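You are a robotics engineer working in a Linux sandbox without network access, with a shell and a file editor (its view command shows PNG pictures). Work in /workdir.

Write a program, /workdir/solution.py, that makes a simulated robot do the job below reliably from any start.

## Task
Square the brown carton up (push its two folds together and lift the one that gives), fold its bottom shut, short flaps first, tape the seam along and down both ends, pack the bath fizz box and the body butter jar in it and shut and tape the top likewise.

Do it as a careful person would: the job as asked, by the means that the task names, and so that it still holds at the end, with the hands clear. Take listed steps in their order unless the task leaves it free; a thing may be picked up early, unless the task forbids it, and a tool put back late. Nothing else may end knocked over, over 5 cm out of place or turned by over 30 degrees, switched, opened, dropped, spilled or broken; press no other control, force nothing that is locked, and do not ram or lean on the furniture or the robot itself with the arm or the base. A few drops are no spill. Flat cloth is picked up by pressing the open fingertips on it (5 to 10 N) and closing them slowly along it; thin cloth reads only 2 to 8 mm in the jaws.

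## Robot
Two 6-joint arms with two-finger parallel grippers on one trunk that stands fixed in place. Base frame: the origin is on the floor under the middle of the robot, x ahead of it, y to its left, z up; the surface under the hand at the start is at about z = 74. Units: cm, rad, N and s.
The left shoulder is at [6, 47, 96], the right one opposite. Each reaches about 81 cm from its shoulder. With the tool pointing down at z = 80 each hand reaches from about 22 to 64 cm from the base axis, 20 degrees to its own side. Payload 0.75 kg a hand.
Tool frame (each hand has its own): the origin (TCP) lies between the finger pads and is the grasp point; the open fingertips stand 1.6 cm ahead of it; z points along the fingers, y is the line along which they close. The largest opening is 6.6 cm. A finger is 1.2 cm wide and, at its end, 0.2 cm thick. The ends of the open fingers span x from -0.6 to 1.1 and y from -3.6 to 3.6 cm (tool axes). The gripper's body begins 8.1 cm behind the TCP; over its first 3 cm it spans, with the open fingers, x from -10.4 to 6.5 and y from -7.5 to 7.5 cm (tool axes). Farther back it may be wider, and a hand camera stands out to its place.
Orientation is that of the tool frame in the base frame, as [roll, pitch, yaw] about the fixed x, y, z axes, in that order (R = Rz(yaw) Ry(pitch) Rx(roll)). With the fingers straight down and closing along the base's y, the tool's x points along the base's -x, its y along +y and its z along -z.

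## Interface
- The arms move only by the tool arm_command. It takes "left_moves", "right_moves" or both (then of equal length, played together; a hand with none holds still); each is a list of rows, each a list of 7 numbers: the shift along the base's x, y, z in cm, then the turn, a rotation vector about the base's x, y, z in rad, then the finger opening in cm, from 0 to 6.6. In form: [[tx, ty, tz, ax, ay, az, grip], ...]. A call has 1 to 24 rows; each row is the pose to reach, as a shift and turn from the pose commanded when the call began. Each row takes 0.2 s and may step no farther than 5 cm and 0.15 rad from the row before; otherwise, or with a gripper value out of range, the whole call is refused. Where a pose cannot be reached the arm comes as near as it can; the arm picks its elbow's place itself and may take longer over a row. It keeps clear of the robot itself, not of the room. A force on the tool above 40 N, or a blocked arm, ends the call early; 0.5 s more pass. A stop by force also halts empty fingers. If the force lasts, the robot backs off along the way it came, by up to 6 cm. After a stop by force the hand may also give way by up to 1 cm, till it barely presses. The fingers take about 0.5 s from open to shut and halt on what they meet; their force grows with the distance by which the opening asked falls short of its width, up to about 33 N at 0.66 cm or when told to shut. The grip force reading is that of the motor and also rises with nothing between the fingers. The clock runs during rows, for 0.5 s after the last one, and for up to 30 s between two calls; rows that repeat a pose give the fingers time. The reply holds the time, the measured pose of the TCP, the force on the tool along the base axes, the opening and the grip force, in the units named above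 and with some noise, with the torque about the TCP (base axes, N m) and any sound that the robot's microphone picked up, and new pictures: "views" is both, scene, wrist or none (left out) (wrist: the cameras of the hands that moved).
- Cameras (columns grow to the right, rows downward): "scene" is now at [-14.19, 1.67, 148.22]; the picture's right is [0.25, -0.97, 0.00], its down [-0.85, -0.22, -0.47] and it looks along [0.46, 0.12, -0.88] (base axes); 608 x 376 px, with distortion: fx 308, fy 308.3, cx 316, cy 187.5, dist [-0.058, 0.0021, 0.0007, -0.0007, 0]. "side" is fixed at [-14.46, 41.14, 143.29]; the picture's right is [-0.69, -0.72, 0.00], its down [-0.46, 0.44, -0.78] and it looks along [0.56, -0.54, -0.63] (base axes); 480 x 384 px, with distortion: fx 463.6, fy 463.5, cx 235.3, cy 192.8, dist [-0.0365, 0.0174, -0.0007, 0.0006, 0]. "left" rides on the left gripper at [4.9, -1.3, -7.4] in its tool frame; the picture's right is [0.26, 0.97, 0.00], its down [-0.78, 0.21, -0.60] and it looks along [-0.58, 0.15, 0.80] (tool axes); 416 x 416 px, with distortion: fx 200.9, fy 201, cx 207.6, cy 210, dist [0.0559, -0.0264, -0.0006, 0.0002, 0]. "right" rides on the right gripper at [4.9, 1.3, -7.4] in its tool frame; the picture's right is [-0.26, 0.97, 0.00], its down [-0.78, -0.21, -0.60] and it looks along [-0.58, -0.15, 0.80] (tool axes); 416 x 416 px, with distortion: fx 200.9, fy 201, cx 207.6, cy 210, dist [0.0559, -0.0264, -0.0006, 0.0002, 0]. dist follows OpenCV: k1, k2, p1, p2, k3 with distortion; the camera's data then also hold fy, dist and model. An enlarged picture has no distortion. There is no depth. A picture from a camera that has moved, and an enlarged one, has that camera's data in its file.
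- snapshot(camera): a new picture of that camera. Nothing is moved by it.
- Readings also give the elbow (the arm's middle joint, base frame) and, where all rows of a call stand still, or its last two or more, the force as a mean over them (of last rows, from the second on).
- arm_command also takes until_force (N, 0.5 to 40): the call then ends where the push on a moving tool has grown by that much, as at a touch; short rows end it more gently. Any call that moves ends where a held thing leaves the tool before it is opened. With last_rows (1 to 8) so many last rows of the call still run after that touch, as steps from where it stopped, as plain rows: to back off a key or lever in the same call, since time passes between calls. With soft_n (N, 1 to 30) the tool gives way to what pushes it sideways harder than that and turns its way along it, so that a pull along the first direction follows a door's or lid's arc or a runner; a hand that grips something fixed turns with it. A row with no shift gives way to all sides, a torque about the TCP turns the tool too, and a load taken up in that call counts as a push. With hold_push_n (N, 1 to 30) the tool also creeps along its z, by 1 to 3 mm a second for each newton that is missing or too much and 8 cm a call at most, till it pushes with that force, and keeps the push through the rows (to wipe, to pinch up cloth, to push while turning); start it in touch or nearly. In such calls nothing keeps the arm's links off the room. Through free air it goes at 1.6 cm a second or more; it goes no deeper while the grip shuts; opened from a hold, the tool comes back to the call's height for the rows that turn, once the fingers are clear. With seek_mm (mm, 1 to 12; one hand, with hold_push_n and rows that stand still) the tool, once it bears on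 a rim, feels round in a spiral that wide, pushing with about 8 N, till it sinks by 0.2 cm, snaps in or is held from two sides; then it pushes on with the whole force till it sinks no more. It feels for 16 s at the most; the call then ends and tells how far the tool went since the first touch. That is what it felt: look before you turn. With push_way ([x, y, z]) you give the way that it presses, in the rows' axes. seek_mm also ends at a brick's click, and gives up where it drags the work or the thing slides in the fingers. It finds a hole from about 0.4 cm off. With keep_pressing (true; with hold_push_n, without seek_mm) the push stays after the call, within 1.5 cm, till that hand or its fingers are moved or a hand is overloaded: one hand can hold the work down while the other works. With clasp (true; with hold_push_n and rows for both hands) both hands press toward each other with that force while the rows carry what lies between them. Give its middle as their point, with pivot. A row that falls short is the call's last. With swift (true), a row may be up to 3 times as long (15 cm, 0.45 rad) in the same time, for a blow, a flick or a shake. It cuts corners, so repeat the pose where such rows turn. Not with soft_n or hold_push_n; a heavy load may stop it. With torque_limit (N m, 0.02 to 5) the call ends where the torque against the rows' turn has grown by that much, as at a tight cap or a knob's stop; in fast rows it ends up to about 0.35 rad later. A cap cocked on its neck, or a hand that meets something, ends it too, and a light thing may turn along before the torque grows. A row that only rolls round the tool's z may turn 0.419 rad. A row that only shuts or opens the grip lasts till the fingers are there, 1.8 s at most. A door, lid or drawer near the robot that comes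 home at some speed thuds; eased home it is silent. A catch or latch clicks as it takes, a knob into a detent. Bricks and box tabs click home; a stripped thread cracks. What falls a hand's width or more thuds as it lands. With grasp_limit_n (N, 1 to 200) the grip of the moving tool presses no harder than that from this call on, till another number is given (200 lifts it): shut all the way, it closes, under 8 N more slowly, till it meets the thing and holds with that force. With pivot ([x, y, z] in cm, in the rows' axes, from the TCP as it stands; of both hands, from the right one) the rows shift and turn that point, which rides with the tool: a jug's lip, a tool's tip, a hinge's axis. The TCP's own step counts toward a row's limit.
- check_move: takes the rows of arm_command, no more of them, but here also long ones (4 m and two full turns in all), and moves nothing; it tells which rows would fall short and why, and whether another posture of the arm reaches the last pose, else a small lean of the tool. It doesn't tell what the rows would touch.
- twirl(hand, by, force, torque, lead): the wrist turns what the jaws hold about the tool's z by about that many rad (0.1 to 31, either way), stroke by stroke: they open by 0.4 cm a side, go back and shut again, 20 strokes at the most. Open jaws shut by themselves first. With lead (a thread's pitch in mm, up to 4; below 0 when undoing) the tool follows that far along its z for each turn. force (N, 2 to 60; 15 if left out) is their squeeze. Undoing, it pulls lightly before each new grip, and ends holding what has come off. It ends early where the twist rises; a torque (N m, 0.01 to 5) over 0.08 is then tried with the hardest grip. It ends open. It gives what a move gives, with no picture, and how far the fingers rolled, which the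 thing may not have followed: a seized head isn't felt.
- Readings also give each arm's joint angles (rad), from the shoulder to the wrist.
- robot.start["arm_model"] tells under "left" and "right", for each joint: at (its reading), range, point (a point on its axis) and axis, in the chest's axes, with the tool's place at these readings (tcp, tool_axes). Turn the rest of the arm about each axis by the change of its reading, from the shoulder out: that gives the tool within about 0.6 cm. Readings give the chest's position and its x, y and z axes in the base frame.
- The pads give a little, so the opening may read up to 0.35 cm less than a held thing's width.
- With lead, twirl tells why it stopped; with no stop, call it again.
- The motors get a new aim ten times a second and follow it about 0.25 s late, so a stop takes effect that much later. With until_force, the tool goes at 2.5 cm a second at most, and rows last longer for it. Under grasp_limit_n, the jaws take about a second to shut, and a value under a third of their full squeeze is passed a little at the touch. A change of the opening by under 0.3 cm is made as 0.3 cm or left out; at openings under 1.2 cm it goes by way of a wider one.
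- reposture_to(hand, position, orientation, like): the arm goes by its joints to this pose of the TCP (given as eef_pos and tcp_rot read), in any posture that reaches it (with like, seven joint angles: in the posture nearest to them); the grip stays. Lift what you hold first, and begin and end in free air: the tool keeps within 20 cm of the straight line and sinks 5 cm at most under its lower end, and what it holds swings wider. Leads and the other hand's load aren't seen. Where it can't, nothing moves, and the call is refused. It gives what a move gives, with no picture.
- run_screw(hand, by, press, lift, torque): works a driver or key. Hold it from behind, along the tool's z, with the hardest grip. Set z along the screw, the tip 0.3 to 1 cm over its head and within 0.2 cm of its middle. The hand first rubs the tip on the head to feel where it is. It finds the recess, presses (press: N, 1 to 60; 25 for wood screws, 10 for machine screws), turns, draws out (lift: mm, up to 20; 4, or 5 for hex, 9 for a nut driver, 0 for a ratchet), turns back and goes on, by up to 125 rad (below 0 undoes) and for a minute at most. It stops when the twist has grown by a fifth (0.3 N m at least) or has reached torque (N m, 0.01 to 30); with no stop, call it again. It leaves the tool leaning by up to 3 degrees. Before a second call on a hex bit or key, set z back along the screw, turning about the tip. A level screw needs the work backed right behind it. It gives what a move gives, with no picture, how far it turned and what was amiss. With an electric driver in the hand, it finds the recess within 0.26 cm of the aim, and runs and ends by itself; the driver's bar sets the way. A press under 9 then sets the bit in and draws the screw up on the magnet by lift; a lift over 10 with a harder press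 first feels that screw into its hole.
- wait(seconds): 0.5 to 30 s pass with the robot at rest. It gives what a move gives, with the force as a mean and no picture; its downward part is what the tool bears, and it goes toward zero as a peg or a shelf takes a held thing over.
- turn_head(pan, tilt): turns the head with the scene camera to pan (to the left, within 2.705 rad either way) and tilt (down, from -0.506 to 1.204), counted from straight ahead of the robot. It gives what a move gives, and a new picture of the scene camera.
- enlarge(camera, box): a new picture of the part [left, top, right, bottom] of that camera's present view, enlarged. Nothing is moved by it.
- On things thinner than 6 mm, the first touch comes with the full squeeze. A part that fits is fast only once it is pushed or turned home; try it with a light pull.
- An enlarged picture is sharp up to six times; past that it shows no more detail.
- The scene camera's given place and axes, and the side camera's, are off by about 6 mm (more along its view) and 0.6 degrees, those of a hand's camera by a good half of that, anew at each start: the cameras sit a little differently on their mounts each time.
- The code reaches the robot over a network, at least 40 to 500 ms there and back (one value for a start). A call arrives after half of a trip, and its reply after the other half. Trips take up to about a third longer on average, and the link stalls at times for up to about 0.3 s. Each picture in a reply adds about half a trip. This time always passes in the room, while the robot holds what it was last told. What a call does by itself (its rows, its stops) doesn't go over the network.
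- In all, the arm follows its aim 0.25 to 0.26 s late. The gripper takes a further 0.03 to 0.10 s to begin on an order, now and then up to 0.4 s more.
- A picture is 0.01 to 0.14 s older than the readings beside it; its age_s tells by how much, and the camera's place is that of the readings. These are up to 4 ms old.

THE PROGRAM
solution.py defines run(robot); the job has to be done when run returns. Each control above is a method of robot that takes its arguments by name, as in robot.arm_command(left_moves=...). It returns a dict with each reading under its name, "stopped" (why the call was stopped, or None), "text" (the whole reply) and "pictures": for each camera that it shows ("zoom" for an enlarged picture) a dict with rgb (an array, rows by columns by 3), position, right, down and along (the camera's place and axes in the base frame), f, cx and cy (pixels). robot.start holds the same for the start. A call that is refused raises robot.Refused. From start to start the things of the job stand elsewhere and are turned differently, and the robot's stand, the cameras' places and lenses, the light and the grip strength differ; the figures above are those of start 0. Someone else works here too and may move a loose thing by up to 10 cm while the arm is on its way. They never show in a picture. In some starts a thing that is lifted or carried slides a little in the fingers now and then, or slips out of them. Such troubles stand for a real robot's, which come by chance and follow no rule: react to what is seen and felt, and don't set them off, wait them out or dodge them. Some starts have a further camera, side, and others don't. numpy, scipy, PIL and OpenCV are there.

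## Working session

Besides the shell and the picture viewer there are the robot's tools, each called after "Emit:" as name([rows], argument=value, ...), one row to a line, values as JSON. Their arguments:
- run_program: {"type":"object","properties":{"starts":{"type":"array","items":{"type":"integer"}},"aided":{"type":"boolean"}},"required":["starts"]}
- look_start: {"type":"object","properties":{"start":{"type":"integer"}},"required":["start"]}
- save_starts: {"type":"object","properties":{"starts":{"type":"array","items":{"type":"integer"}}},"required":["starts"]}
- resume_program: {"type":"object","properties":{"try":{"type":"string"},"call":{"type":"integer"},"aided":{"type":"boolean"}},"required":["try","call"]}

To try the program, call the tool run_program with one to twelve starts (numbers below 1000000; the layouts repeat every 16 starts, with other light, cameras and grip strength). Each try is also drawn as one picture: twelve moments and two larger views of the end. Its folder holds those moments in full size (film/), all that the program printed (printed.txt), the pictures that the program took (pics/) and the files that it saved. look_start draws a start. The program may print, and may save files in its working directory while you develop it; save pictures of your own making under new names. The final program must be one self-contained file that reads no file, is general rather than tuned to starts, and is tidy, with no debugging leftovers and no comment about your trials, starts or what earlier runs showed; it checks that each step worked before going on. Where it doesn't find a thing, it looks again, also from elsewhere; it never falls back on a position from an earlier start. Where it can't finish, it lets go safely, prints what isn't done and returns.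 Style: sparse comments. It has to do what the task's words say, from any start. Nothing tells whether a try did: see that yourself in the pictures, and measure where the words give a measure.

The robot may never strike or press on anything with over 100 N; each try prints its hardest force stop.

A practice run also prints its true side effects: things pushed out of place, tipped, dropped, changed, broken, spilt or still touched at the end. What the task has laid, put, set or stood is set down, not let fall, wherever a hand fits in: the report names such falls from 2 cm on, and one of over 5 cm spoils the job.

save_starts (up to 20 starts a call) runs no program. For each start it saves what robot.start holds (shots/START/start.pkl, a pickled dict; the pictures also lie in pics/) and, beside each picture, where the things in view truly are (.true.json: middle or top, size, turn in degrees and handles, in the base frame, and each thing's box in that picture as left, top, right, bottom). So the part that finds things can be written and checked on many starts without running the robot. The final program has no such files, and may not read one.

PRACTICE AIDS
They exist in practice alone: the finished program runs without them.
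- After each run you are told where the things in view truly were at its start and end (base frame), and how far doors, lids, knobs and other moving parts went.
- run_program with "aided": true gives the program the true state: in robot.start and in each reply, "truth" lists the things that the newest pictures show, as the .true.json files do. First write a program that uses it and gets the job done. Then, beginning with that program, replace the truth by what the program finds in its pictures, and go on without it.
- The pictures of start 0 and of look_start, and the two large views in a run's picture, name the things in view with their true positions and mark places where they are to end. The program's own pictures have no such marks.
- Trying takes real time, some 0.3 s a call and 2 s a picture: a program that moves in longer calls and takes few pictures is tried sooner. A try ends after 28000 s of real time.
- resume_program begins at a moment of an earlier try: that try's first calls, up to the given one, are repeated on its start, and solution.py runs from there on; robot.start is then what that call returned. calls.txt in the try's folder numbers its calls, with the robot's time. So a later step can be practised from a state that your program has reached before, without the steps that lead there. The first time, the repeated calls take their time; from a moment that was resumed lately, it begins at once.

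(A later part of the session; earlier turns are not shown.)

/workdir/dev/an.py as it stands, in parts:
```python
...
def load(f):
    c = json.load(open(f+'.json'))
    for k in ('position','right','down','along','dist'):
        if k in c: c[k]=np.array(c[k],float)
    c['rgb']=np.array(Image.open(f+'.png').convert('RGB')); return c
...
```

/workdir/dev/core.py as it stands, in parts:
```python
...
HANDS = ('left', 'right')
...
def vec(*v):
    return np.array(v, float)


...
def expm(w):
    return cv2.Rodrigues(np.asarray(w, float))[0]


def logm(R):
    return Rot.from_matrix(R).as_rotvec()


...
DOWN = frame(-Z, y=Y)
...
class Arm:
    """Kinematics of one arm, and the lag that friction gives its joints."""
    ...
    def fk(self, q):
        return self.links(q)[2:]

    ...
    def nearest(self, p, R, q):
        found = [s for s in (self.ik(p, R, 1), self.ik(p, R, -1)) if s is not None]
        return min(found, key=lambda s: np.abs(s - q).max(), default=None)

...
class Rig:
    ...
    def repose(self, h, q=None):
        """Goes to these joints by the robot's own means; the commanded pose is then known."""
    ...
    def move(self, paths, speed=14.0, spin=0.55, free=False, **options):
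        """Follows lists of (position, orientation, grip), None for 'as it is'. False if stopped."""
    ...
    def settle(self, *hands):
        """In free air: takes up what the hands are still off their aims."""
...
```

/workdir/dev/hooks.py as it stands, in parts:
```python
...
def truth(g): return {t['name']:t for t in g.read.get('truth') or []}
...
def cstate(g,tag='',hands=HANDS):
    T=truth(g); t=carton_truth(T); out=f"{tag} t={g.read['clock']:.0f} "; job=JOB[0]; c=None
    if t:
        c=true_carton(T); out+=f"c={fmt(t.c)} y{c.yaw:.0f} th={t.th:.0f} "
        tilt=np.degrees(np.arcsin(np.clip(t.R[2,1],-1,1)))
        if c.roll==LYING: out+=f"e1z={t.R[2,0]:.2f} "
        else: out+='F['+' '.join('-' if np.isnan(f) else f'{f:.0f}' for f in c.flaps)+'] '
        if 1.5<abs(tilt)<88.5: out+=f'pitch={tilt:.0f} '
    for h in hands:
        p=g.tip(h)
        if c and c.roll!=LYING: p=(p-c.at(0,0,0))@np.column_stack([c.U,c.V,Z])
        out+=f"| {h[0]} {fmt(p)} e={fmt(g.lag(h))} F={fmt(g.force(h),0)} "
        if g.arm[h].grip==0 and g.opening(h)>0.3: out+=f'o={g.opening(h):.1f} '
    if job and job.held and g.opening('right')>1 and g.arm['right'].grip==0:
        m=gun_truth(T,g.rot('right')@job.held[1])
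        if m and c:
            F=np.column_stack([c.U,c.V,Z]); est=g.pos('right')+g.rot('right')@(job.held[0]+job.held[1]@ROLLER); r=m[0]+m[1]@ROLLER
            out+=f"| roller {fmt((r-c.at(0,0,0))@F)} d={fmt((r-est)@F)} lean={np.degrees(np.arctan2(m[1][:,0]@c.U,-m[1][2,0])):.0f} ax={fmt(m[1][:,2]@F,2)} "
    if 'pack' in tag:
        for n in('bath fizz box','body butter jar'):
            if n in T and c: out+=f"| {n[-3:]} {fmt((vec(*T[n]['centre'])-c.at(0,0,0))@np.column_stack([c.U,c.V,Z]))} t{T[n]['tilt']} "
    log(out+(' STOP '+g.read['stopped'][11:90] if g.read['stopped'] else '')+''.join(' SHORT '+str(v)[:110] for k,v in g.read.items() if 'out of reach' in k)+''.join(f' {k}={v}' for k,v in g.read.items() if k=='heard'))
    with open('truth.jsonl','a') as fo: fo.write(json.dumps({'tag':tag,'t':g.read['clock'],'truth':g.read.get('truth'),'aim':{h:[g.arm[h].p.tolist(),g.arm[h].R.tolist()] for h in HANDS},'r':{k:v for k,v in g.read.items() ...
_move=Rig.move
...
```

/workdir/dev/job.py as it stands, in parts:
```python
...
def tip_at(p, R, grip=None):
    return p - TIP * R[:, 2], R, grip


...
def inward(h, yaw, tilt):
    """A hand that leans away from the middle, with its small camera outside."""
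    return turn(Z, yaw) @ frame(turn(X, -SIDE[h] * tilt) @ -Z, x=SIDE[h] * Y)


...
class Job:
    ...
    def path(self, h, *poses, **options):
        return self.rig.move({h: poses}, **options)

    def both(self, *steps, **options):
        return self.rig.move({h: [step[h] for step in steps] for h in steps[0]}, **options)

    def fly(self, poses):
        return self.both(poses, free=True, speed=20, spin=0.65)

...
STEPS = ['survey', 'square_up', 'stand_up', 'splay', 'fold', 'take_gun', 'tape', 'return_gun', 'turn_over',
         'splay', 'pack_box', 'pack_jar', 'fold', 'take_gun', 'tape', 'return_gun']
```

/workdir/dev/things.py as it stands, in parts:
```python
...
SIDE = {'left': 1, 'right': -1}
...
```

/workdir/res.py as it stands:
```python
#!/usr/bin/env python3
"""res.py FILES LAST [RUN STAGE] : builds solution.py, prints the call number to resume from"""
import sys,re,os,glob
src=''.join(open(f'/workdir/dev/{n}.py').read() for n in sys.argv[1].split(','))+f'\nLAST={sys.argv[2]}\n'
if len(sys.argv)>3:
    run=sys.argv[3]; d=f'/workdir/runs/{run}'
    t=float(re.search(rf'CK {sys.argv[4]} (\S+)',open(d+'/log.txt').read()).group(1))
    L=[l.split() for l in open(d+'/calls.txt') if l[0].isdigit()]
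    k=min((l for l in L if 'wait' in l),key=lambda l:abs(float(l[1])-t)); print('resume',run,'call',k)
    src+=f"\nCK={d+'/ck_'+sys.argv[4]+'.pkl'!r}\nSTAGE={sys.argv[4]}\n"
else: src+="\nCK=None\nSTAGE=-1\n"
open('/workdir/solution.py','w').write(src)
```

```bash
cd /workdir && grep -n "def stand" -A45 dev/e11.py | cut -c1-220
```

```text
57:def stand(g,T=0):
58-    snap(g,'scene'); t=cstate(g,'lying'); w=t.R[:,1]; U=unit(vec(w[0],w[1],0)); V=np.cross(Z,U); c=t.c
59-    if 'mock' in os.getcwd(): c=vec(35,-7,84.85)
60-    c=vec(c[0],c[1],84.85); yaw=np.degrees(np.arctan2(U[1],U[0])); c1=vec(32.5,-6,0); yaw1=-14
61-    def at(a,up,gap,skew=0):
62-        r=np.radians(a); z=74+11.9*np.sin(r)+10.85*np.cos(r)+up; k=a/90; Q=turn(Z,yaw*(1-k)+yaw1*k)@turn(Y,a)
63-        P=clasp_poses(vec(*(c*(1-k)+c1*k)[:2],z)+Q@vec(-1.5,0,2.5),Q@Y,-Q@X,T,gap)
64-        return {h:(p+SIDE[h]*skew/2*Q@Z,R,o) for h,(p,R,o) in P.items()}
65-    rebend(g,at(0,10,7),-1); both(g,at(0,0,3.5)); g.settle(*HANDS); cstate(g,'beside')
66-    gap=squeeze(g,lambda k:at(0,0,k),V)
67-    both(g,at(0,2.5,gap),speed=4); cstate(g,'lifted')
68-    for a in (30,60,90):
69-        both(g,*[at(b,2.5,gap) for b in (a-20,a-10,a)],speed=8); cstate(g,f'{a}')
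70-    both(g,at(90,0.4,gap),speed=3); t=cstate(g,'down'); skew=0
71-    for _ in range(4):
72-        e=-15*np.cos(np.radians(t.th))
73-        if abs(e)<0.15 or 'mock' in os.getcwd(): break
74-        skew+=e; both(g,at(90,0.4,gap,skew),speed=2); t=cstate(g,f'skew {skew:.1f}')
75-    both(g,at(90,0,gap,skew),at(90,0,3,skew),speed=3); cstate(g,'free'); zoom(g,'scene',t.c,26)
76-    both(g,at(90,13,8))
77-STAGES=[('lying',square),('standing',stand)]
78-def run(robot):
79-    todo=STAGES
80-    if CK:
81-        g,extra=(mock_resume if 'mock' in os.getcwd() else load_ck)(robot,CK); todo=STAGES[[s[0] for s in STAGES].index(STAGE)+1:]
82-    else:
83-        g = Rig(robot)
84-        for h in HANDS: g.repose(h)
85-        head(g,0.0,0.85)
86-    for name,f in todo:
87-        f(g); snap(g,'scene'); cstate(g,name); save_ck(g,name)
```

```bash
cd /workdir && ls runs/046_start13 runs/046_start13/film && cat mont.py && sed -n 1,56p dev/e11.py | cut -c1-200
```

```text
runs/046_start13:
calls.txt
ck_0.pkl
ck_1.pkl
ck_2.pkl
film
film.png
img_000.png
img_001.png
img_002.png
img_003.png
img_004.png
img_005.png
img_006.png
img_007.png
img_008.png
img_009.png
img_010.png
img_011.png
img_012.png
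img_013.png
img_014.png
img_015.png
img_016.png
img_017.png
img_018.png
log.txt
look_000.pkl
look_001.pkl
look_002.pkl
look_003.pkl
look_004.pkl
look_005.pkl
look_006.pkl
look_007.pkl
look_008.pkl
look_009.pkl
look_010.pkl
look_011.pkl
look_012.pkl
look_013.pkl
look_014.pkl
look_015.pkl
look_016.pkl
look_017.pkl
look_018.pkl
pics
printed.txt
solution.py
truth.jsonl

runs/046_start13/film:
00_0s.png
01_10s.png
02_17s.png
03_20s.png
04_33s.png
05_43s.png
06_62s.png
07_80s.png
08_97s.png
09_110s.png
10_130s.png
11_141s.png
import sys
from PIL import Image, ImageDraw
def mont(files, out, cols=2, scale=1.0):
    ims=[Image.open(f).convert('RGB') for f in files]
    ims=[i.resize((int(i.width*scale),int(i.height*scale)),Image.LANCZOS) for i in ims]
    w=max(i.width for i in ims); h=max(i.height for i in ims)
    W=Image.new('RGB',(w*cols,h*((len(ims)+cols-1)//cols)))
    for j,im in enumerate(ims):
        ImageDraw.Draw(im).text((3,3),files[j].split('/')[-1][:-4],fill=(255,255,0))
        W.paste(im,((j%cols)*w,(j//cols)*h))
    W.save(out)
if __name__=='__main__':
    mont(sys.argv[4:], sys.argv[1], int(sys.argv[2]), float(sys.argv[3]))
SIDE={'left':1,'right':-1}
def square(g):
    c = vec(*truth(g)['brown carton']['centre']); yaw=truth(g)['brown carton']['yaw']
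    Q = turn(Z,yaw+90); W = lambda *v: vec(c[0],c[1],0)+Q@vec(*v)
    def RL(t): return Q@frame(turn(X,-t)@-Z, x=Y)
    def RR(t): return Q@frame(turn(X,t)@-Z, x=-Y)
    def wall():
        T=truth(g)
        return T['brown carton left wall']['now'] if 'brown carton left wall' in T else 180-T['brown carton back wall']['now']
    L,R = RL(22),RR(22)
    g.move({'left':[tp(W(0,13,82),L,0),tp(W(0,13,76),L,0)],'right':[tp(W(0,-28,82),R,0),tp(W(0,-28,76),R,0)]})
    g.settle(*HANDS)
    zl,zr=74.45,74.75
    for dl,dr in ((0,0),(0.15,0.15),(-0.1,0.3),(0.2,-0.2)):
        c = vec(*truth(g)['brown carton']['centre'])
        g.move({'left':[tp(W(0,12.5,zl+dl+.5),L),tp(W(0,11.3,zl+dl),L)],'right':[tp(W(0,-27.5,zr+dr+.5),R),tp(W(0,-26.3,zr+dr),R)]},speed=3)
        for k in range(3,7):
            yl,yr = 11.3-0.4*k, -26.3+0.4*k
            ok=g.move({'left':[tp(W(0,yl,zl+dl),L)],'right':[tp(W(0,yr,zr+dr),R)]},speed=2)
            if not ok or g.force('left')[1]-g.force('right')[1]>36: break
        g.move({'right':[tp(W(0,yr+.05,zr+dr+1.2),R),tp(W(0,yr+.3,zr+dr+3.2),R)]},speed=2); cstate(g,'up')
        if wall()>4 or 'mock' in os.getcwd(): break
        g.move({'right':[tp(W(0,yr,zr),R)]},speed=4)
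        g.move({'left':[tp(W(0,yl+0.5,zl),L),tp(W(0,13,zl+0.3),L)],'right':[tp(W(0,yr-0.5,zr),R),tp(W(0,-28,zr+0.3),R)]},speed=4)
    def at(th,rho,tl_,tr_,mid,inl=0,inr=0):
        r,a=np.radians([rho,th-rho]); A=21*vec(0,np.cos(r),np.sin(r)); C=15*vec(0,-np.cos(a),np.sin(a))
        B=vec(0,mid-(A+C)[1]/2,74.35); L,R=RL(tl_),RR(tr_); d=min(1,rho/15)*0.8; e=min(1,(th-rho)/20)*0.7
        return {'left':tp(W(*(B+A+(0.1-inl)*Y))+L[:,2]*d+L[:,0]*0.5*d,L),'right':tp(W(*(B+C+inr*Y))+R[:,2]*e+R[:,0]*0.35,R)}
    def go(*a,speed=5):
        g.move({h:[v] for h,v in at(*a).items()},speed=speed); cstate(g,f'at {a[:2]}')
    for a in ((25,0,22,22,-6.8,0.5,0.3),(40,8,22,22,-7,0.3,0.2),(60,20,25,22,-7),(75,28,28,22,-7),(90,37,32,24,-7),(105,46,36,26,-7),(120,56,40,30,-7),(133,66,40,34,-7)): go(*a)
    zoom(g,'scene',W(0,-7,84),26)
    g.take(g.robot.wait(seconds=10)); cstate(g,'held')
    for a in ((120,68,38,40,-7),(108,72,34,46,-7),(100,78,30,50,-7),(97,85,30,52,-7),(95,91,30,52,-7)): go(*a)
    zoom(g,'scene',W(0,-7,84),26)
    g.move({'left':[(g.arm['left'].p+vec(0,6,0),None,None)],'right':[(g.arm['right'].p+vec(0,-4,2),None,None)]},speed=3); cstate(g,'released')
def clasp_poses(c,V,d,tilt,gap,grip=6.6):
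    out={}; t=np.radians(tilt)
    for h,s in SIDE.items():
        R=frame(-s*V*np.cos(t)-d*np.sin(t),x=s*V*np.sin(t)-d*np.cos(t))
        out[h]=(c+s*V*(7.87+gap)-R@vec(-0.6 if tilt else 0.25,0,TIP),R,grip)
    return out
def both(g,*steps,**o): return g.move({h:[s[h] for s in steps] for h in HANDS},**o)
def rebend(g,poses,bend):
    g.move({h:[(vec(*g.arm[h].p[:2],max(g.arm[h].p[2],poses[h][0][2])),None,poses[h][2])] for h in poses})
    for h,(p,R,_) in poses.items():
        q=g.arm[h].ik(p,R,bend)
        if q is None: raise Trouble('no ik')
        g.repose(h,q)
    cstate(g,'rebent')
def squeeze(g,pose,V,want=14):
    both(g,pose(0.5),speed=4); base=(g.force('left')-g.force('right'))@V
    for gap in np.arange(-0.4,-2.2,-0.3):
        both(g,pose(gap),speed=2); f=(g.force('left')-g.force('right'))@V-base; cstate(g,f'squeeze {gap:.1f} f={f:.0f}')
        if f>want: break
    return gap
```

```bash
cd /workdir && python3 mont.py /tmp/m.png 2 1.0 runs/046_start13/film/06_62s.png runs/046_start13/film/07_80s.png runs/046_start13/film/08_97s.png runs/046_start13/film/09_110s.png && python3 -c "
from PIL import Image; print(Image.open('/tmp/m.png').size)"
```

```text
(1280, 800)
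```

View /tmp/m.png

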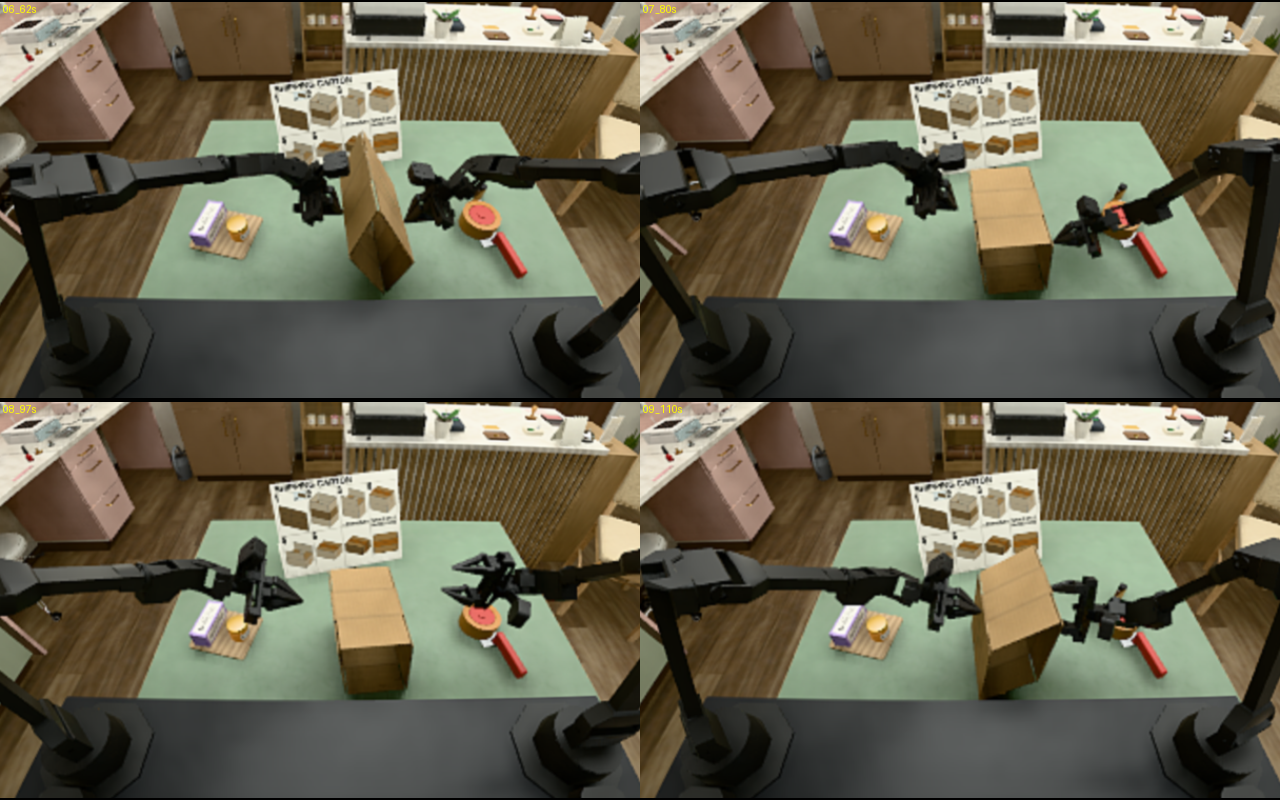

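```bash
cd /workdir && cat dev/lay.py | head -30; python3 dev/lay.py 2>&1 | cut -c1-200 | head -40; cat dev/mock.py | cut -c1-200
```

```text
import json,glob,numpy as np,cv2
L={}
for s in range(16):
    T={}
    for f in sorted(glob.glob(f'shots/{s}/pics/*.true.json')):
        d=json.load(open(f))
        for t in (d if isinstance(d,list) else d['things']): T[t['name']]=t
    L[s]=T
if __name__=='__main__':
    im=np.full((4*330,4*480,3),255,np.uint8)
    for s,T in L.items():
        o=np.array([s%4*480+240,s//4*330+345]); P=lambda p:(o+np.array([-p[1],-p[0]])*3.6).astype(int)
        line=f'{s:2d} '
        for n,col in (('brown carton',(50,120,200)),('order board',(0,80,120)),('bath fizz box',(200,0,200)),('body butter jar',(0,180,220)),('red tape gun',(0,0,255)),('carton leaflet',(80,80,80))):
            t=T.get(n)
            if not t: line+=f'{n[-6:]} none | '; continue
            c=np.array(t['centre'][:2]); a=np.radians(t['yaw']); u=np.array([np.cos(a),np.sin(a)]); v=np.array([-u[1],u[0]]); sz=np.array(t['size'][:2])
            line+=f"{n[-6:]} {c[0]:.0f},{c[1]:.0f} {t['yaw']:.0f} | "
            if n=='brown carton': c=c+7.5*u; sz=np.array([36,23.8])
            cv2.polylines(im,[np.array([P(c+i*u*sz[0]/2+j*v*sz[1]/2) for i,j in((1,1),(1,-1),(-1,-1),(-1,1))])],True,col,1)
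        cv2.line(im,P((17,60)),P((17,-60)),(0,0,0)); cv2.putText(im,str(s),P((80,60)),0,0.7,(0,0,0),1)
        for y in(47,-47): cv2.circle(im,P((6,y)),4,(0,0,0),-1)
        cv2.drawMarker(im,P((38,-15)),(0,150,0))
        print(line)
    print(L[0]['red tape gun'],L[0]['carton leaflet'])
    cv2.imwrite('pics/lay.png',im)
 0 carton 34,-11 -63 |  board 41,22 -88 | zz box 46,22 -85 | er jar 37,22 -88 | pe gun 41,-48 10 | eaflet 69,-14 -85 | 
 1 carton 37,4 2 |  board 42,30 -105 | zz box 47,29 -102 | er jar 38,32 -105 | pe gun none | eaflet none | 
 2 carton 34,-7 -97 |  board 41,19 -87 | zz box 46,19 -84 | er jar 36,19 -87 | pe gun 41,-48 10 | eaflet 72,-5 -105 | 
 3 carton 36,-13 -90 |  board 40,18 -90 | zz box 45,18 -87 | er jar 36,18 -90 | pe gun 41,-48 10 | eaflet none | 
 4 carton 31,-13 -90 |  board 35,18 -90 | zz box 40,18 -87 | er jar 31,18 -90 | pe gun none | eaflet none | 
 5 carton none |  board 40,26 -87 | zz box 45,26 -84 | er jar 36,26 -87 | pe gun none | eaflet 71,-1 -108 | 
 6 carton 36,-13 -96 |  board 35,16 -171 | zz box 36,11 -168 | er jar 34,20 -171 | pe gun none | eaflet 70,-20 -110 | 
 7 carton 36,8 -105 |  board 41,32 -86 | zz box 46,32 -83 | er jar 37,31 -86 | pe gun 41,-38 10 | eaflet 70,1 -85 | 
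 8 carton 38,-8 17 |  board 40,21 -95 | zz box 45,21 -92 | er jar 36,22 -95 | pe gun 41,-48 10 | eaflet none | 
 9 carton 40,-10 -92 |  board 42,15 -97 | zz box 47,14 -94 | er jar 38,16 -97 | pe gun none | eaflet 70,-12 -100 | 
10 carton 40,-1 -105 |  board 48,31 75 | zz box 43,32 78 | er jar 52,30 75 | pe gun none | eaflet none | 
11 carton 41,-9 -82 |  board 40,21 -90 | zz box 44,21 -87 | er jar 35,21 -90 | pe gun none | eaflet none | 
12 carton 35,-2 -87 |  board 42,24 -89 | zz box 46,25 -86 | er jar 37,24 -89 | pe gun none | eaflet none | 
13 carton 33,-10 -60 |  board 42,30 -14 | zz box 43,35 -11 | er jar 41,26 -14 | pe gun 41,-45 10 | eaflet none | 
14 carton 34,-15 -90 |  board 44,14 91 | zz box 39,14 94 | er jar 48,14 91 | pe gun none | eaflet none | 
15 carton 41,-13 -90 |  board 42,27 -122 | zz box 46,25 -119 | er jar 39,29 -122 | pe gun none | eaflet none | 
{'name': 'red tape gun', 'centre': [41.0, -48.0, 76.9], 'size': [30.7, 12.5, 5.8], 'yaw': 10.0, 'tilt': 0, 'foot_top_z': [74.0, 79.8], 'handles': [[32.1, -51.3, 76.9]], 'box': [296, 112, 400, 170]} {'
"""Dry run: python3 dev/mock.py START  (ideal arms, static truth)."""
import sys,os,pickle,json,copy,runpy,numpy as np
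sys.path.insert(0,'/workdir/dev'); os.chdir('/workdir')
from core import *
from lay import L
class Mock:
    class Refused(Exception): pass
    def __init__(s,n):
        s.start=pickle.load(open(f'/workdir/shots/{n%16}/start.pkl','rb'))
        T=dict(L[n%16]); T.setdefault('red tape gun',{'name':'red tape gun','centre':[41,-43,76.9],'yaw':10,'tilt':0,'handles':[[32.1,-46.3,76.9]]})
        s.start['truth']=list(T.values()); s.r={k:v for k,v in s.start.items() if k not in('pictures','arm_model')}; s.r['stopped']=None; s.r['text']=''
        s.arm={h:Arm(s.start,h) for h in HANDS}; s.q={h:np.array(s.start[h+'_joint angles'])[s.arm[h].used] for h in HANDS}
        s.cmd={h:s.arm[h].fk(s.q[h])[:2] for h in HANDS}; s.trace=[]; s.calls=0
    def put(s,h,p,R,like=None):
        a=s.arm[h]; q=a.nearest(p,R,s.q[h] if like is None else like)
        if q is None: print('MOCK miss',h,p); q=s.q[h]
        if like is None and np.abs(q-s.q[h]).max()>0.45: print('MOCK jump',h,np.round(p),np.round(q,2),np.round(s.q[h],2))
        s.q[h]=q; s.r[h+'_eef_pos']=list(p); s.r[h+'_tcp_rot']=list(Rot.from_matrix(R).as_euler('xyz')); s.r[h+'_joint angles']=list(np.insert(q,2,0))
    def reply(s,dt=0.5,pics=()):
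        s.r['clock']+=dt; s.calls+=1; r=dict(s.r); r['pictures']={k:s.start['pictures'].get(k,s.start['pictures']['scene']) for k in pics}; return r
    def arm_command(s,left_moves=None,right_moves=None,**o):
        M={h:m for h,m in(('left',left_moves),('right',right_moves)) if m}; n=len(next(iter(M.values())))
        for i in range(n):
            for h,m in M.items():
                p,R=s.cmd[h]; s.put(h,p+m[i][:3],expm(m[i][3:6])@R); s.r[h+'_opening']=m[i][6]
            s.trace.append((s.calls,dict(s.q),{h:s.r[h+'_opening'] for h in HANDS}))
        for h,m in M.items(): p,R=s.cmd[h]; s.cmd[h]=(p+m[-1][:3],expm(m[-1][3:6])@R)
        return s.reply(0.2*n+0.7)
    def reposture_to(s,hand,position,orientation,like=None):
        R=Rot.from_euler('xyz',orientation).as_matrix(); s.put(hand,np.array(position),R,np.delete(like,2)); s.cmd[hand]=(np.array(position),R); return s.reply(2)
    def snapshot(s,camera): return s.reply(.2,[camera])
    def enlarge(s,camera,box): return s.reply(.2,['zoom'])
    def turn_head(s,pan,tilt): return s.reply(1,['scene'])
    def wait(s,seconds): return s.reply(seconds)
if __name__=='__main__':
    n=int(sys.argv[1]); m=Mock(n); d=f'/tmp/mock_start{n}'; os.makedirs(d,exist_ok=True); os.chdir(d); os.system('rm -f *')
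    try: runpy.run_path('/workdir/solution.py')['run'](m)
    finally:
        print('calls',m.calls,'clock',round(m.r['clock']))
        for h in HANDS:
            Q=np.array([t[1][h] for t in m.trace]); print(h,'qmin',Q.min(0).round(2),'qmax',Q.max(0).round(2))
        for h in HANDS:
            c=sorted({(t[0],round(abs(t[1][h][4]),1)) for t in m.trace if abs(t[1][h][4])<0.27}); c and print(h,'near singular',dict(c[::-1]))
        pickle.dump(m.trace,open('trace.pkl','wb'))
```

```bash
cd /workdir && cat > dev/stiff.py <<'EOF'
import sys,pickle,glob,json,numpy as np
sys.path.insert(0,'dev'); from core import *
np.set_printoptions(precision=2,suppress=True,linewidth=160)
st=pickle.load(open('shots/0/start.pkl','rb')); A={h:Arm(st,h) for h in HANDS}
def jac(a,q):
    p,R=a.fk(q); J=[]
    for d in np.eye(6)*1e-5:
        p2,R2=a.fk(q+d); J.append(np.r_[(p2-p)/100,logm(R2@R.T)]/1e-5)
    return np.array(J).T
D=[];T=[]
for f in glob.glob('runs/04[56]_*/ck_*.pkl')+glob.glob('runs/04[0-4]_*/ck_*.pkl'):
    try:
        d=pickle.load(open(f,'rb')); r=d['read']
    except Exception as e: continue
    for h in HANDS:
        a=A[h]; q=np.array(r[h+'_joint angles'])[a.used]; s=a.nearest(*d['arm'][h]['sent'],q)
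        if s is None: continue
        D.append(q-s); T.append(jac(a,q).T@np.r_[r[h+'_force'],r[h+'_ft_torque']])
D=np.array(D);T=np.array(T); print(len(D))
for i in range(6):
    k=np.polyfit(D[:,i],T[:,i],1); print('ck',i,k,np.std(T[:,i]-np.polyval(k,D[:,i])).round(3),np.std(T[:,i]).round(2),(D[:,i].min()*1e3).round(),(D[:,i].max()*1e3).round())
D=[];T=[]
for f in glob.glob('runs/046_*/truth.jsonl'):
    L=[json.loads(l) for l in open(f)]
    for a0,a1 in zip(L,L[1:]):
        if a0['tag']!=a1['tag'] or a0['tag'] not in('open_up:16','roll_over:24') or a0['r']['stopped'] or a1['r']['stopped']: continue
        for h in HANDS:
            a=A[h]; v=[]
            for e in(a0,a1):
                r=e['r']; q=np.array(r[h+'_joint angles'])[a.used]; s=a.nearest(*map(np.array,e['aim'][h]),q)
                v.append((q-s,jac(a,q).T@np.r_[r[h+'_force'],r[h+'_ft_torque']]))
            D.append(v[1][0]-v[0][0]); T.append(v[1][1]-v[0][1])
D=np.array(D);T=np.array(T); print(len(D))
for i in range(6):
    k=np.polyfit(D[:,i],T[:,i],1); print('push',i,k,np.std(T[:,i]-np.polyval(k,D[:,i])).round(3),np.std(T[:,i]).round(2))
EOF
python3 dev/stiff.py
```

```text
58
ck 0 [-4.   -0.06] 0.67 0.67 -19.0 14.0
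ck 1 [105.48  -2.3 ] 1.641 2.23 -30.0 53.0
ck 2 [58.54 -1.91] 2.503 2.69 -55.0 61.0
ck 3 [26.41 -0.12] 0.521 0.56 -22.0 27.0
ck 4 [42.32 -0.63] 1.702 1.8 -58.0 13.0
ck 5 [0.22 0.01] 0.028 0.03 -21.0 22.0
34
push 0 [133.85  -0.24] 0.434 0.68
push 1 [ 1.56 -0.02] 0.496 0.5
push 2 [178.19   0.19] 0.545 0.68
push 3 [45.14 -0.03] 0.178 0.25
push 4 [73.37  0.14] 0.252 0.33
push 5 [8.94 0.01] 0.042 0.05
```

```bash
cd /workdir && python3 - <<'EOF'
s=open('dev/hooks.py').read()
s=s.replace("""'aim':{h:[g.arm[h].p.tolist(),g.arm[h].R.tolist()] for h in HANDS},""","""'aim':{h:[g.arm[h].p.tolist(),g.arm[h].R.tolist()] for h in HANDS},'sent':{h:[v.tolist() for v in g.arm[h].sent] for h in HANDS},""")
open('dev/hooks.py','w').write(s)
EOF
cat > dev/x1.py <<'EOF'

def probe(self):
    rig=self.rig; rng=np.random.default_rng(0)
    for h in HANDS: rig.repose(h)
    for i in range(24):
        rig.move({h:[(vec(36,SIDE[h]*26,100)+rng.uniform(-5,5,3),expm(rng.uniform(-.3,.3,3))@DOWN,0)] for h in HANDS},free=True)
    P={'left':vec(27,40,74),'right':vec(55,-32,74)}
    for tilt in (0,25):
        def at(z): return {h:tip_at(P[h]+z*Z,inward(h,0,tilt),0) for h in HANDS}
        self.fly({'right':at(14)['right']}); self.both({'right':at(2)['right']}); rig.settle('right')
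        for z in list(np.arange(1.2,-1.3,-0.3))+list(np.arange(-0.9,1.5,0.3)):
            if not self.both({'right':at(z)['right']},speed=2): break
        self.both({'right':at(14)['right']})
Job.probe=probe; STEPS=['probe']
EOF
./res.py core,things,stub,job,hooks,x1 99; python3 dev/mock.py 7
```

```text
calls 69 clock 91
left qmin [ 0.29 -0.15  1.18 -0.35  1.19  0.09] qmax [0.83 0.34 1.9  0.37 1.9  1.03]
right qmin [ 0.12 -0.25  0.82 -0.18  0.88 -1.81] qmax [0.93 0.85 2.17 0.56 1.92 0.95]
```

Emit:
run_program(starts=[7], aided=true)

```text
start 7: the program ran to its end; ended at 84 s after 61 calls; force stops 1, the hardest at 40 N; side effects: none; picture: runs/047_start7/film.png
truly, at the start (base frame, cm): brown carton middle [36.2, 8.2, 74.2], turned -105.0 degrees; bath fizz box middle [46.1, 31.9, 77.4], turned -83.0 degrees; brown carton inside top [32.6, 9.1, 81.8], turned -105.0 degrees; body butter jar middle [37.0, 31.3, 77.6], turned -86.0 degrees; brown carton back wall middle [32.4, -6.3, 75.1], turned to 178.0 degrees (shut 90.0, open 0.0); brown carton back top flap middle [40.3, -8.4, 75.1], turned to 0.0 degrees (shut 90.0, open 0.0); brown carton back bottom flap middle [24.5, -4.3, 75.1], turned to 0.0 degrees (shut 90.0, open 0.0); brown carton left wall middle [36.9, 11.1, 74.8], turned to 2.0 degrees (shut 90.0, open 0.0); brown carton front top flap middle [44.0, 6.1, 74.2], turned to 0.0 degrees (shut 90.0, open 0.0); brown carton left top flap middle [44.4, 9.1, 74.8], turned to 0.0 degrees (shut 90.0, open 0.0); brown carton front bottom flap middle [28.3, 10.2, 74.2], turned to 0.0 degrees (shut 90.0, open 0.0); brown carton left bottom flap middle [29.4, 13.0, 74.8], turned to 0.0 degrees (shut 90.0, open 0.0); order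 board middle [41.3, 31.6, 74.4], turned -86.0 degrees; carton leaflet middle [69.9, 0.7, 87.3], turned -85.0 degrees; red tape gun middle [41.0, -38.0, 76.9], turned 10.0 degrees
truly, at the end (base frame, cm): brown carton middle [36.2, 8.2, 74.2], turned -105.0 degrees; bath fizz box middle [46.1, 31.9, 77.4], turned -83.0 degrees; brown carton inside top [32.6, 9.1, 81.8], turned -105.0 degrees; body butter jar middle [37.0, 31.3, 77.6], turned -86.0 degrees; red tape gun middle [41.0, -38.0, 76.9], turned 10.0 degrees; brown carton right top flap middle [39.1, -11.2, 74.4], turned to -0.0 degrees (shut 90.0, open 0.0); order board middle [41.3, 31.6, 74.4], turned -86.0 degrees; brown carton back top flap middle [40.3, -8.4, 75.1], turned to 0.0 degrees (shut 90.0, open 0.0); brown carton left wall middle [36.9, 11.1, 74.8], turned to 2.0 degrees (shut 90.0, open 0.0); brown carton left bottom flap middle [29.4, 13.0, 74.8], turned to 0.0 degrees (shut 90.0, open 0.0); brown carton left top flap middle [44.4, 9.1, 74.8], turned to 0.0 degrees (shut 90.0, open 0.0); brown carton right wall middle [31.6, -9.3, 74.4], turned to 2.0 degrees (shut 90.0, open 0.0); brown carton front bottom flap middle [28.3, 10.2, 74.2], turned to 0.0 degrees (shut 90.0, open 0.0); brown carton front top flap middle [44.0, 6.1, 74.2], turned to 0.0 degrees (shut 90.0, open 0.0); carton leaflet middle [69.9, 0.7, 87.3], turned -85.0 degrees; brown carton back wall middle [32.4, -6.3, 75.1], turned to 178.0 degrees (shut 90.0, open 0.0)
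truly, parts that move: brown carton back wall turns from 90 (shut) to 0 (open) degrees: 178 at the start, 178 to 178 on the way, 178 at the end; brown carton back top flap turns from 90 (shut) to 0 (open) degrees: 0 at the start, 0 to 0 on the way, 0 at the end; brown carton back bottom flap turns from 90 (shut) to 0 (open) degrees: 0 at the start, 0 to 0 on the way, 0 at the end; brown carton left wall turns from 90 (shut) to 0 (open) degrees: 2 at the start, 2 to 2 on the way, 2 at the end; brown carton front top flap turns from 90 (shut) to 0 (open) degrees: 0 at the start, 0 to 0 on the way, 0 at the end; brown carton left top flap turns from 90 (shut) to 0 (open) degrees: 0 at the start, 0 to 0 on the way, 0 at the end; brown carton front bottom flap turns from 90 (shut) to 0 (open) degrees: 0 at the start, 0 to 0 on the way, 0 at the end; brown carton left bottom flap turns from 90 (shut) to 0 (open) degrees: 0 at the start, 0 to 0 on the way, 0 at the end
```

```bash
cd /workdir && cat > dev/stiff.py <<'EOF'
import sys,pickle,glob,json,numpy as np
sys.path.insert(0,'dev'); from core import *
np.set_printoptions(precision=2,suppress=True,linewidth=160)
st=pickle.load(open('shots/0/start.pkl','rb')); A={h:Arm(st,h) for h in HANDS}
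def jac(a,q):
    p,R=a.fk(q); J=[]
    for d in np.eye(6)*1e-5:
        p2,R2=a.fk(q+d); J.append(np.r_[(p2-p)/100,logm(R2@R.T)]/1e-5)
    return np.array(J).T
L=[json.loads(l) for l in open(sys.argv[1]+'/truth.jsonl')]
for h in HANDS:
  D=[];T=[]
  for e in L[:24] if h=='left' else L:
    r=e['r']
    if r['stopped']: break
    a=A[h]; q=np.array(r[h+'_joint angles'])[a.used]; s=a.nearest(*map(np.array,e['sent'][h]),q)
    D.append(q-s); T.append(jac(a,q).T@np.r_[r[h+'_force'],r[h+'_ft_torque']])
  D=np.array(D);T=np.array(T); print(h,len(D))
  for i in range(6):
    k=np.polyfit(D[:,i],T[:,i],1); print(i,k,np.std(T[:,i]-np.polyval(k,D[:,i])).round(3),np.std(T[:,i]).round(2),(D[:,i].min()*1e3).round(),(D[:,i].max()*1e3).round())
for d,t in list(zip(D,T))[24:]: print((d*1e3).round(),t)
EOF
python3 dev/stiff.py runs/047_start7; tail -n +26 runs/047_start7/log.txt | cut -d'|' -f2- | head -40
```

```text
left 24
0 [29.13 -0.06] 0.427 0.45 -7.0 8.0
1 [0.79 0.32] 1.021 1.02 -2.0 39.0
2 [299.24  -1.62] 1.377 3.33 -8.0 23.0
3 [-12.31   0.  ] 0.215 0.23 -13.0 11.0
4 [-208.51   -0.43] 1.572 1.94 -11.0 9.0
5 [2.29 0.01] 0.024 0.03 -10.0 8.0
right 56
0 [39.37 -0.08] 0.45 0.47 -9.0 7.0
1 [59.5  -1.79] 1.761 2.17 -21.0 53.0
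2 [366.5   -1.43] 1.747 3.55 -14.0 21.0
3 [11.71 -0.05] 0.253 0.26 -12.0 14.0
4 [111.18  -0.15] 2.46 2.66 -9.0 33.0
5 [ 2.23 -0.  ] 0.042 0.04 -12.0 13.0
[ 4.  6. 13. -1.  4.  6.] [0.06 2.21 5.52 0.1  3.52 0.03]
[ 2.  4. -3. -1.  9.  2.] [ 0.54 -2.67 -2.42  0.27 -0.63  0.06]
[-3. 28.  3. -6.  2. -1.] [-0.03 -0.64 -2.64 -0.1  -1.59 -0.09]
[-3.  4.  0. -3.  3. -1.] [ 0.   -2.48 -2.23 -0.01 -0.57 -0.06]
[-3.  5.  0. -3.  3. -1.] [ 0.05 -2.78 -2.1   0.01 -0.34  0.  ]
[-3.  6.  0. -3.  4. -1.] [-0.39 -2.34 -1.73 -0.11 -0.24  0.  ]
[-3.  5.  0. -3.  3. -1.] [-0.26 -2.49 -1.69 -0.08 -0.13 -0.02]
[-3.  1.  1. -3.  6. -1.] [-0.44 -3.   -1.65 -0.1   0.07  0.02]
[-3. -3.  2. -3. 12. -1.] [-0.36 -3.55  0.78 -0.09  2.14  0.  ]
[-3. -9.  3. -3. 17. -1.] [-0.76 -3.54  3.34 -0.19  3.96  0.03]
[ -3. -14.   2.  -3.  27.  -1.] [-0.5  -5.28  4.76 -0.08  5.48  0.04]
[ -3. -20.   5.  -3.  33.  -3.] [-0.6  -6.39  4.38 -0.24  6.11 -0.01]
[-3. 23.  2. -3. 16. -3.] [-0.24 -2.61  0.12 -0.21  0.96 -0.09]
[-3. 41. -1. -3. 11.  1.] [-0.18  0.42 -0.26 -0.03 -0.39 -0.03]
[-1. 47. -4. -6.  5.  3.] [-0.59  0.69 -3.09 -0.15 -2.59 -0.01]
[-1. 50. -3. -6. -1.  3.] [-0.14  0.03 -4.65 -0.04 -3.61 -0.04]
[-1. 49.  0. -6. -6.  3.] [-0.08 -0.36 -4.84 -0.04 -3.73 -0.04]
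[-1. 48.  0. -6. -7.  3.] [-0.36  0.23 -4.25 -0.12 -3.51 -0.02]
[-1. 50.  1. -6. -3.  4.] [ 0.17  1.4  -1.99  0.11 -2.23 -0.  ]
[-1. 53.  2. -6. -0.  4.] [-0.33  2.12 -0.44 -0.08 -1.34 -0.  ]
[-1. 50. 12. -3. -5.  4.] [-0.25  3.37  2.22 -0.17  0.08 -0.06]
[  3.  48.  -6. -11.   4.   4.] [-1.72 -0.27 -4.85  0.28 -3.55 -0.01]
[ 2.  7. -8. -5.  9.  5.] [-0.06 -2.47 -2.24  0.44 -0.4  -0.02]
[-0. 27. -1.  1. -1.  3.] [-1.05 -0.89 -3.22  0.44 -1.88  0.07]
[ -0.   7.   4. -10.   1.   8.] [ 0.4  -0.93  0.93 -0.04  1.24 -0.01]
[ -0.   5.   8. -12.   4.  12.] [ 0.27 -0.19  2.61 -0.44  2.13 -0.05]
[-0.  4. 12. -8.  2.  4.] [ 0.35 -0.88  2.55 -0.4   2.36 -0.01]
[-0. -2. 13. -8.  7.  8.] [ 0.79 -1.08  4.42 -0.65  3.49 -0.03]
[-0. -5. 13. -5. 10.  7.] [ 0.7  -1.75  4.15 -0.59  3.56  0.01]
[-2. -9. 13. -5. 15.  8.] [ 0.61 -3.45  4.62 -0.6   4.66  0.07]
[ -2. -16.  14.  -5.  20.  11.] [ 0.43 -5.47  4.22 -0.49  5.06  0.11]
[ -2. -21.  15.  -5.  24.  13.] [-0.27 -6.84  4.26 -0.62  5.74  0.14]
 r 55.2,-32.2,87.8 e=0.2,-0.2,-0.2 F=-17,-5,-2 
 r 54.9,-32.3,75.8 e=-0.1,-0.2,-0.2 F=4,2,4 
 r 55.0,-31.7,75.7 e=-0.0,0.3,-0.3 F=9,3,-2 
 r 54.9,-31.6,75.1 e=-0.1,0.3,-0.1 F=4,1,4 
 r 54.9,-31.7,74.8 e=-0.1,0.3,-0.1 F=3,1,5 
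 r 54.9,-31.7,74.4 e=-0.1,0.3,-0.2 F=3,0,4 
 r 54.9,-31.7,74.2 e=-0.1,0.3,-0.2 F=2,0,5 
 r 54.9,-31.7,74.0 e=-0.1,0.3,0.0 F=2,-0,6 
 r 54.9,-31.7,74.0 e=-0.1,0.3,0.3 F=-8,-3,11 
 r 54.9,-31.7,74.0 e=-0.1,0.3,0.6 F=-18,-7,15 
 r 54.9,-31.7,74.0 e=-0.1,0.3,0.9 F=-27,-9,21 
 r 54.9,-31.7,74.0 e=-0.1,0.3,1.2 F=-26,-9,25 
 r 54.9,-31.7,74.0 e=-0.1,0.3,0.9 F=-5,-2,7 
 r 54.9,-31.7,74.0 e=-0.1,0.3,0.6 F=2,0,-2 
 r 54.9,-31.6,74.0 e=-0.1,0.3,0.3 F=13,3,-6 
 r 54.9,-31.6,74.2 e=-0.0,0.4,0.2 F=17,5,-7 
 r 54.9,-31.6,74.5 e=-0.1,0.4,0.2 F=16,5,-7 
 r 54.9,-31.6,74.8 e=-0.1,0.4,0.2 F=16,4,-7 
 r 54.8,-31.6,75.0 e=-0.2,0.4,0.1 F=9,3,-7 
 r 54.7,-31.6,75.2 e=-0.2,0.4,-0.0 F=5,1,-7 
 r 55.1,-31.5,88.3 e=0.1,0.5,0.3 F=-2,-1,-7 
 r 55.2,-31.8,88.3 e=0.2,0.1,0.3 F=19,2,-1 
 r 55.1,-31.9,76.0 e=0.1,0.1,-0.0 F=4,1,4 
 r 54.9,-32.2,75.5 e=-0.1,-0.2,-0.5 F=11,1,-2 
 r 54.9,-32.2,75.0 e=-0.1,-0.1,-0.2 F=-5,-1,4 
 r 54.8,-32.2,74.7 e=-0.2,-0.2,-0.2 F=-9,-2,5 
 r 54.9,-32.1,74.5 e=-0.1,-0.1,-0.1 F=-10,-3,7 
 r 55.0,-32.1,74.5 e=0.0,-0.1,0.2 F=-18,-4,9 
 r 55.2,-32.0,74.5 e=0.2,-0.0,0.5 F=-18,-4,11 
 r 55.2,-32.0,74.5 e=0.2,-0.0,0.8 F=-23,-5,16 
 r 55.2,-32.0,74.5 e=0.2,-0.0,1.1 F=-25,-6,21 
 r 55.2,-32.0,74.5 e=0.2,-0.0,1.4 F=-27,-8,26 
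 r 55.5,-32.0,74.6 e=0.0,-0.0,-0.0 F=7,1,-2  STOP row 1 (right hand): the force on the tool passed its limit at 40 N (the reading
 r 54.5,-32.1,87.9 e=-0.4,-0.0,-0.1 F=-3,-1,-6 
CK 0 83.9
```

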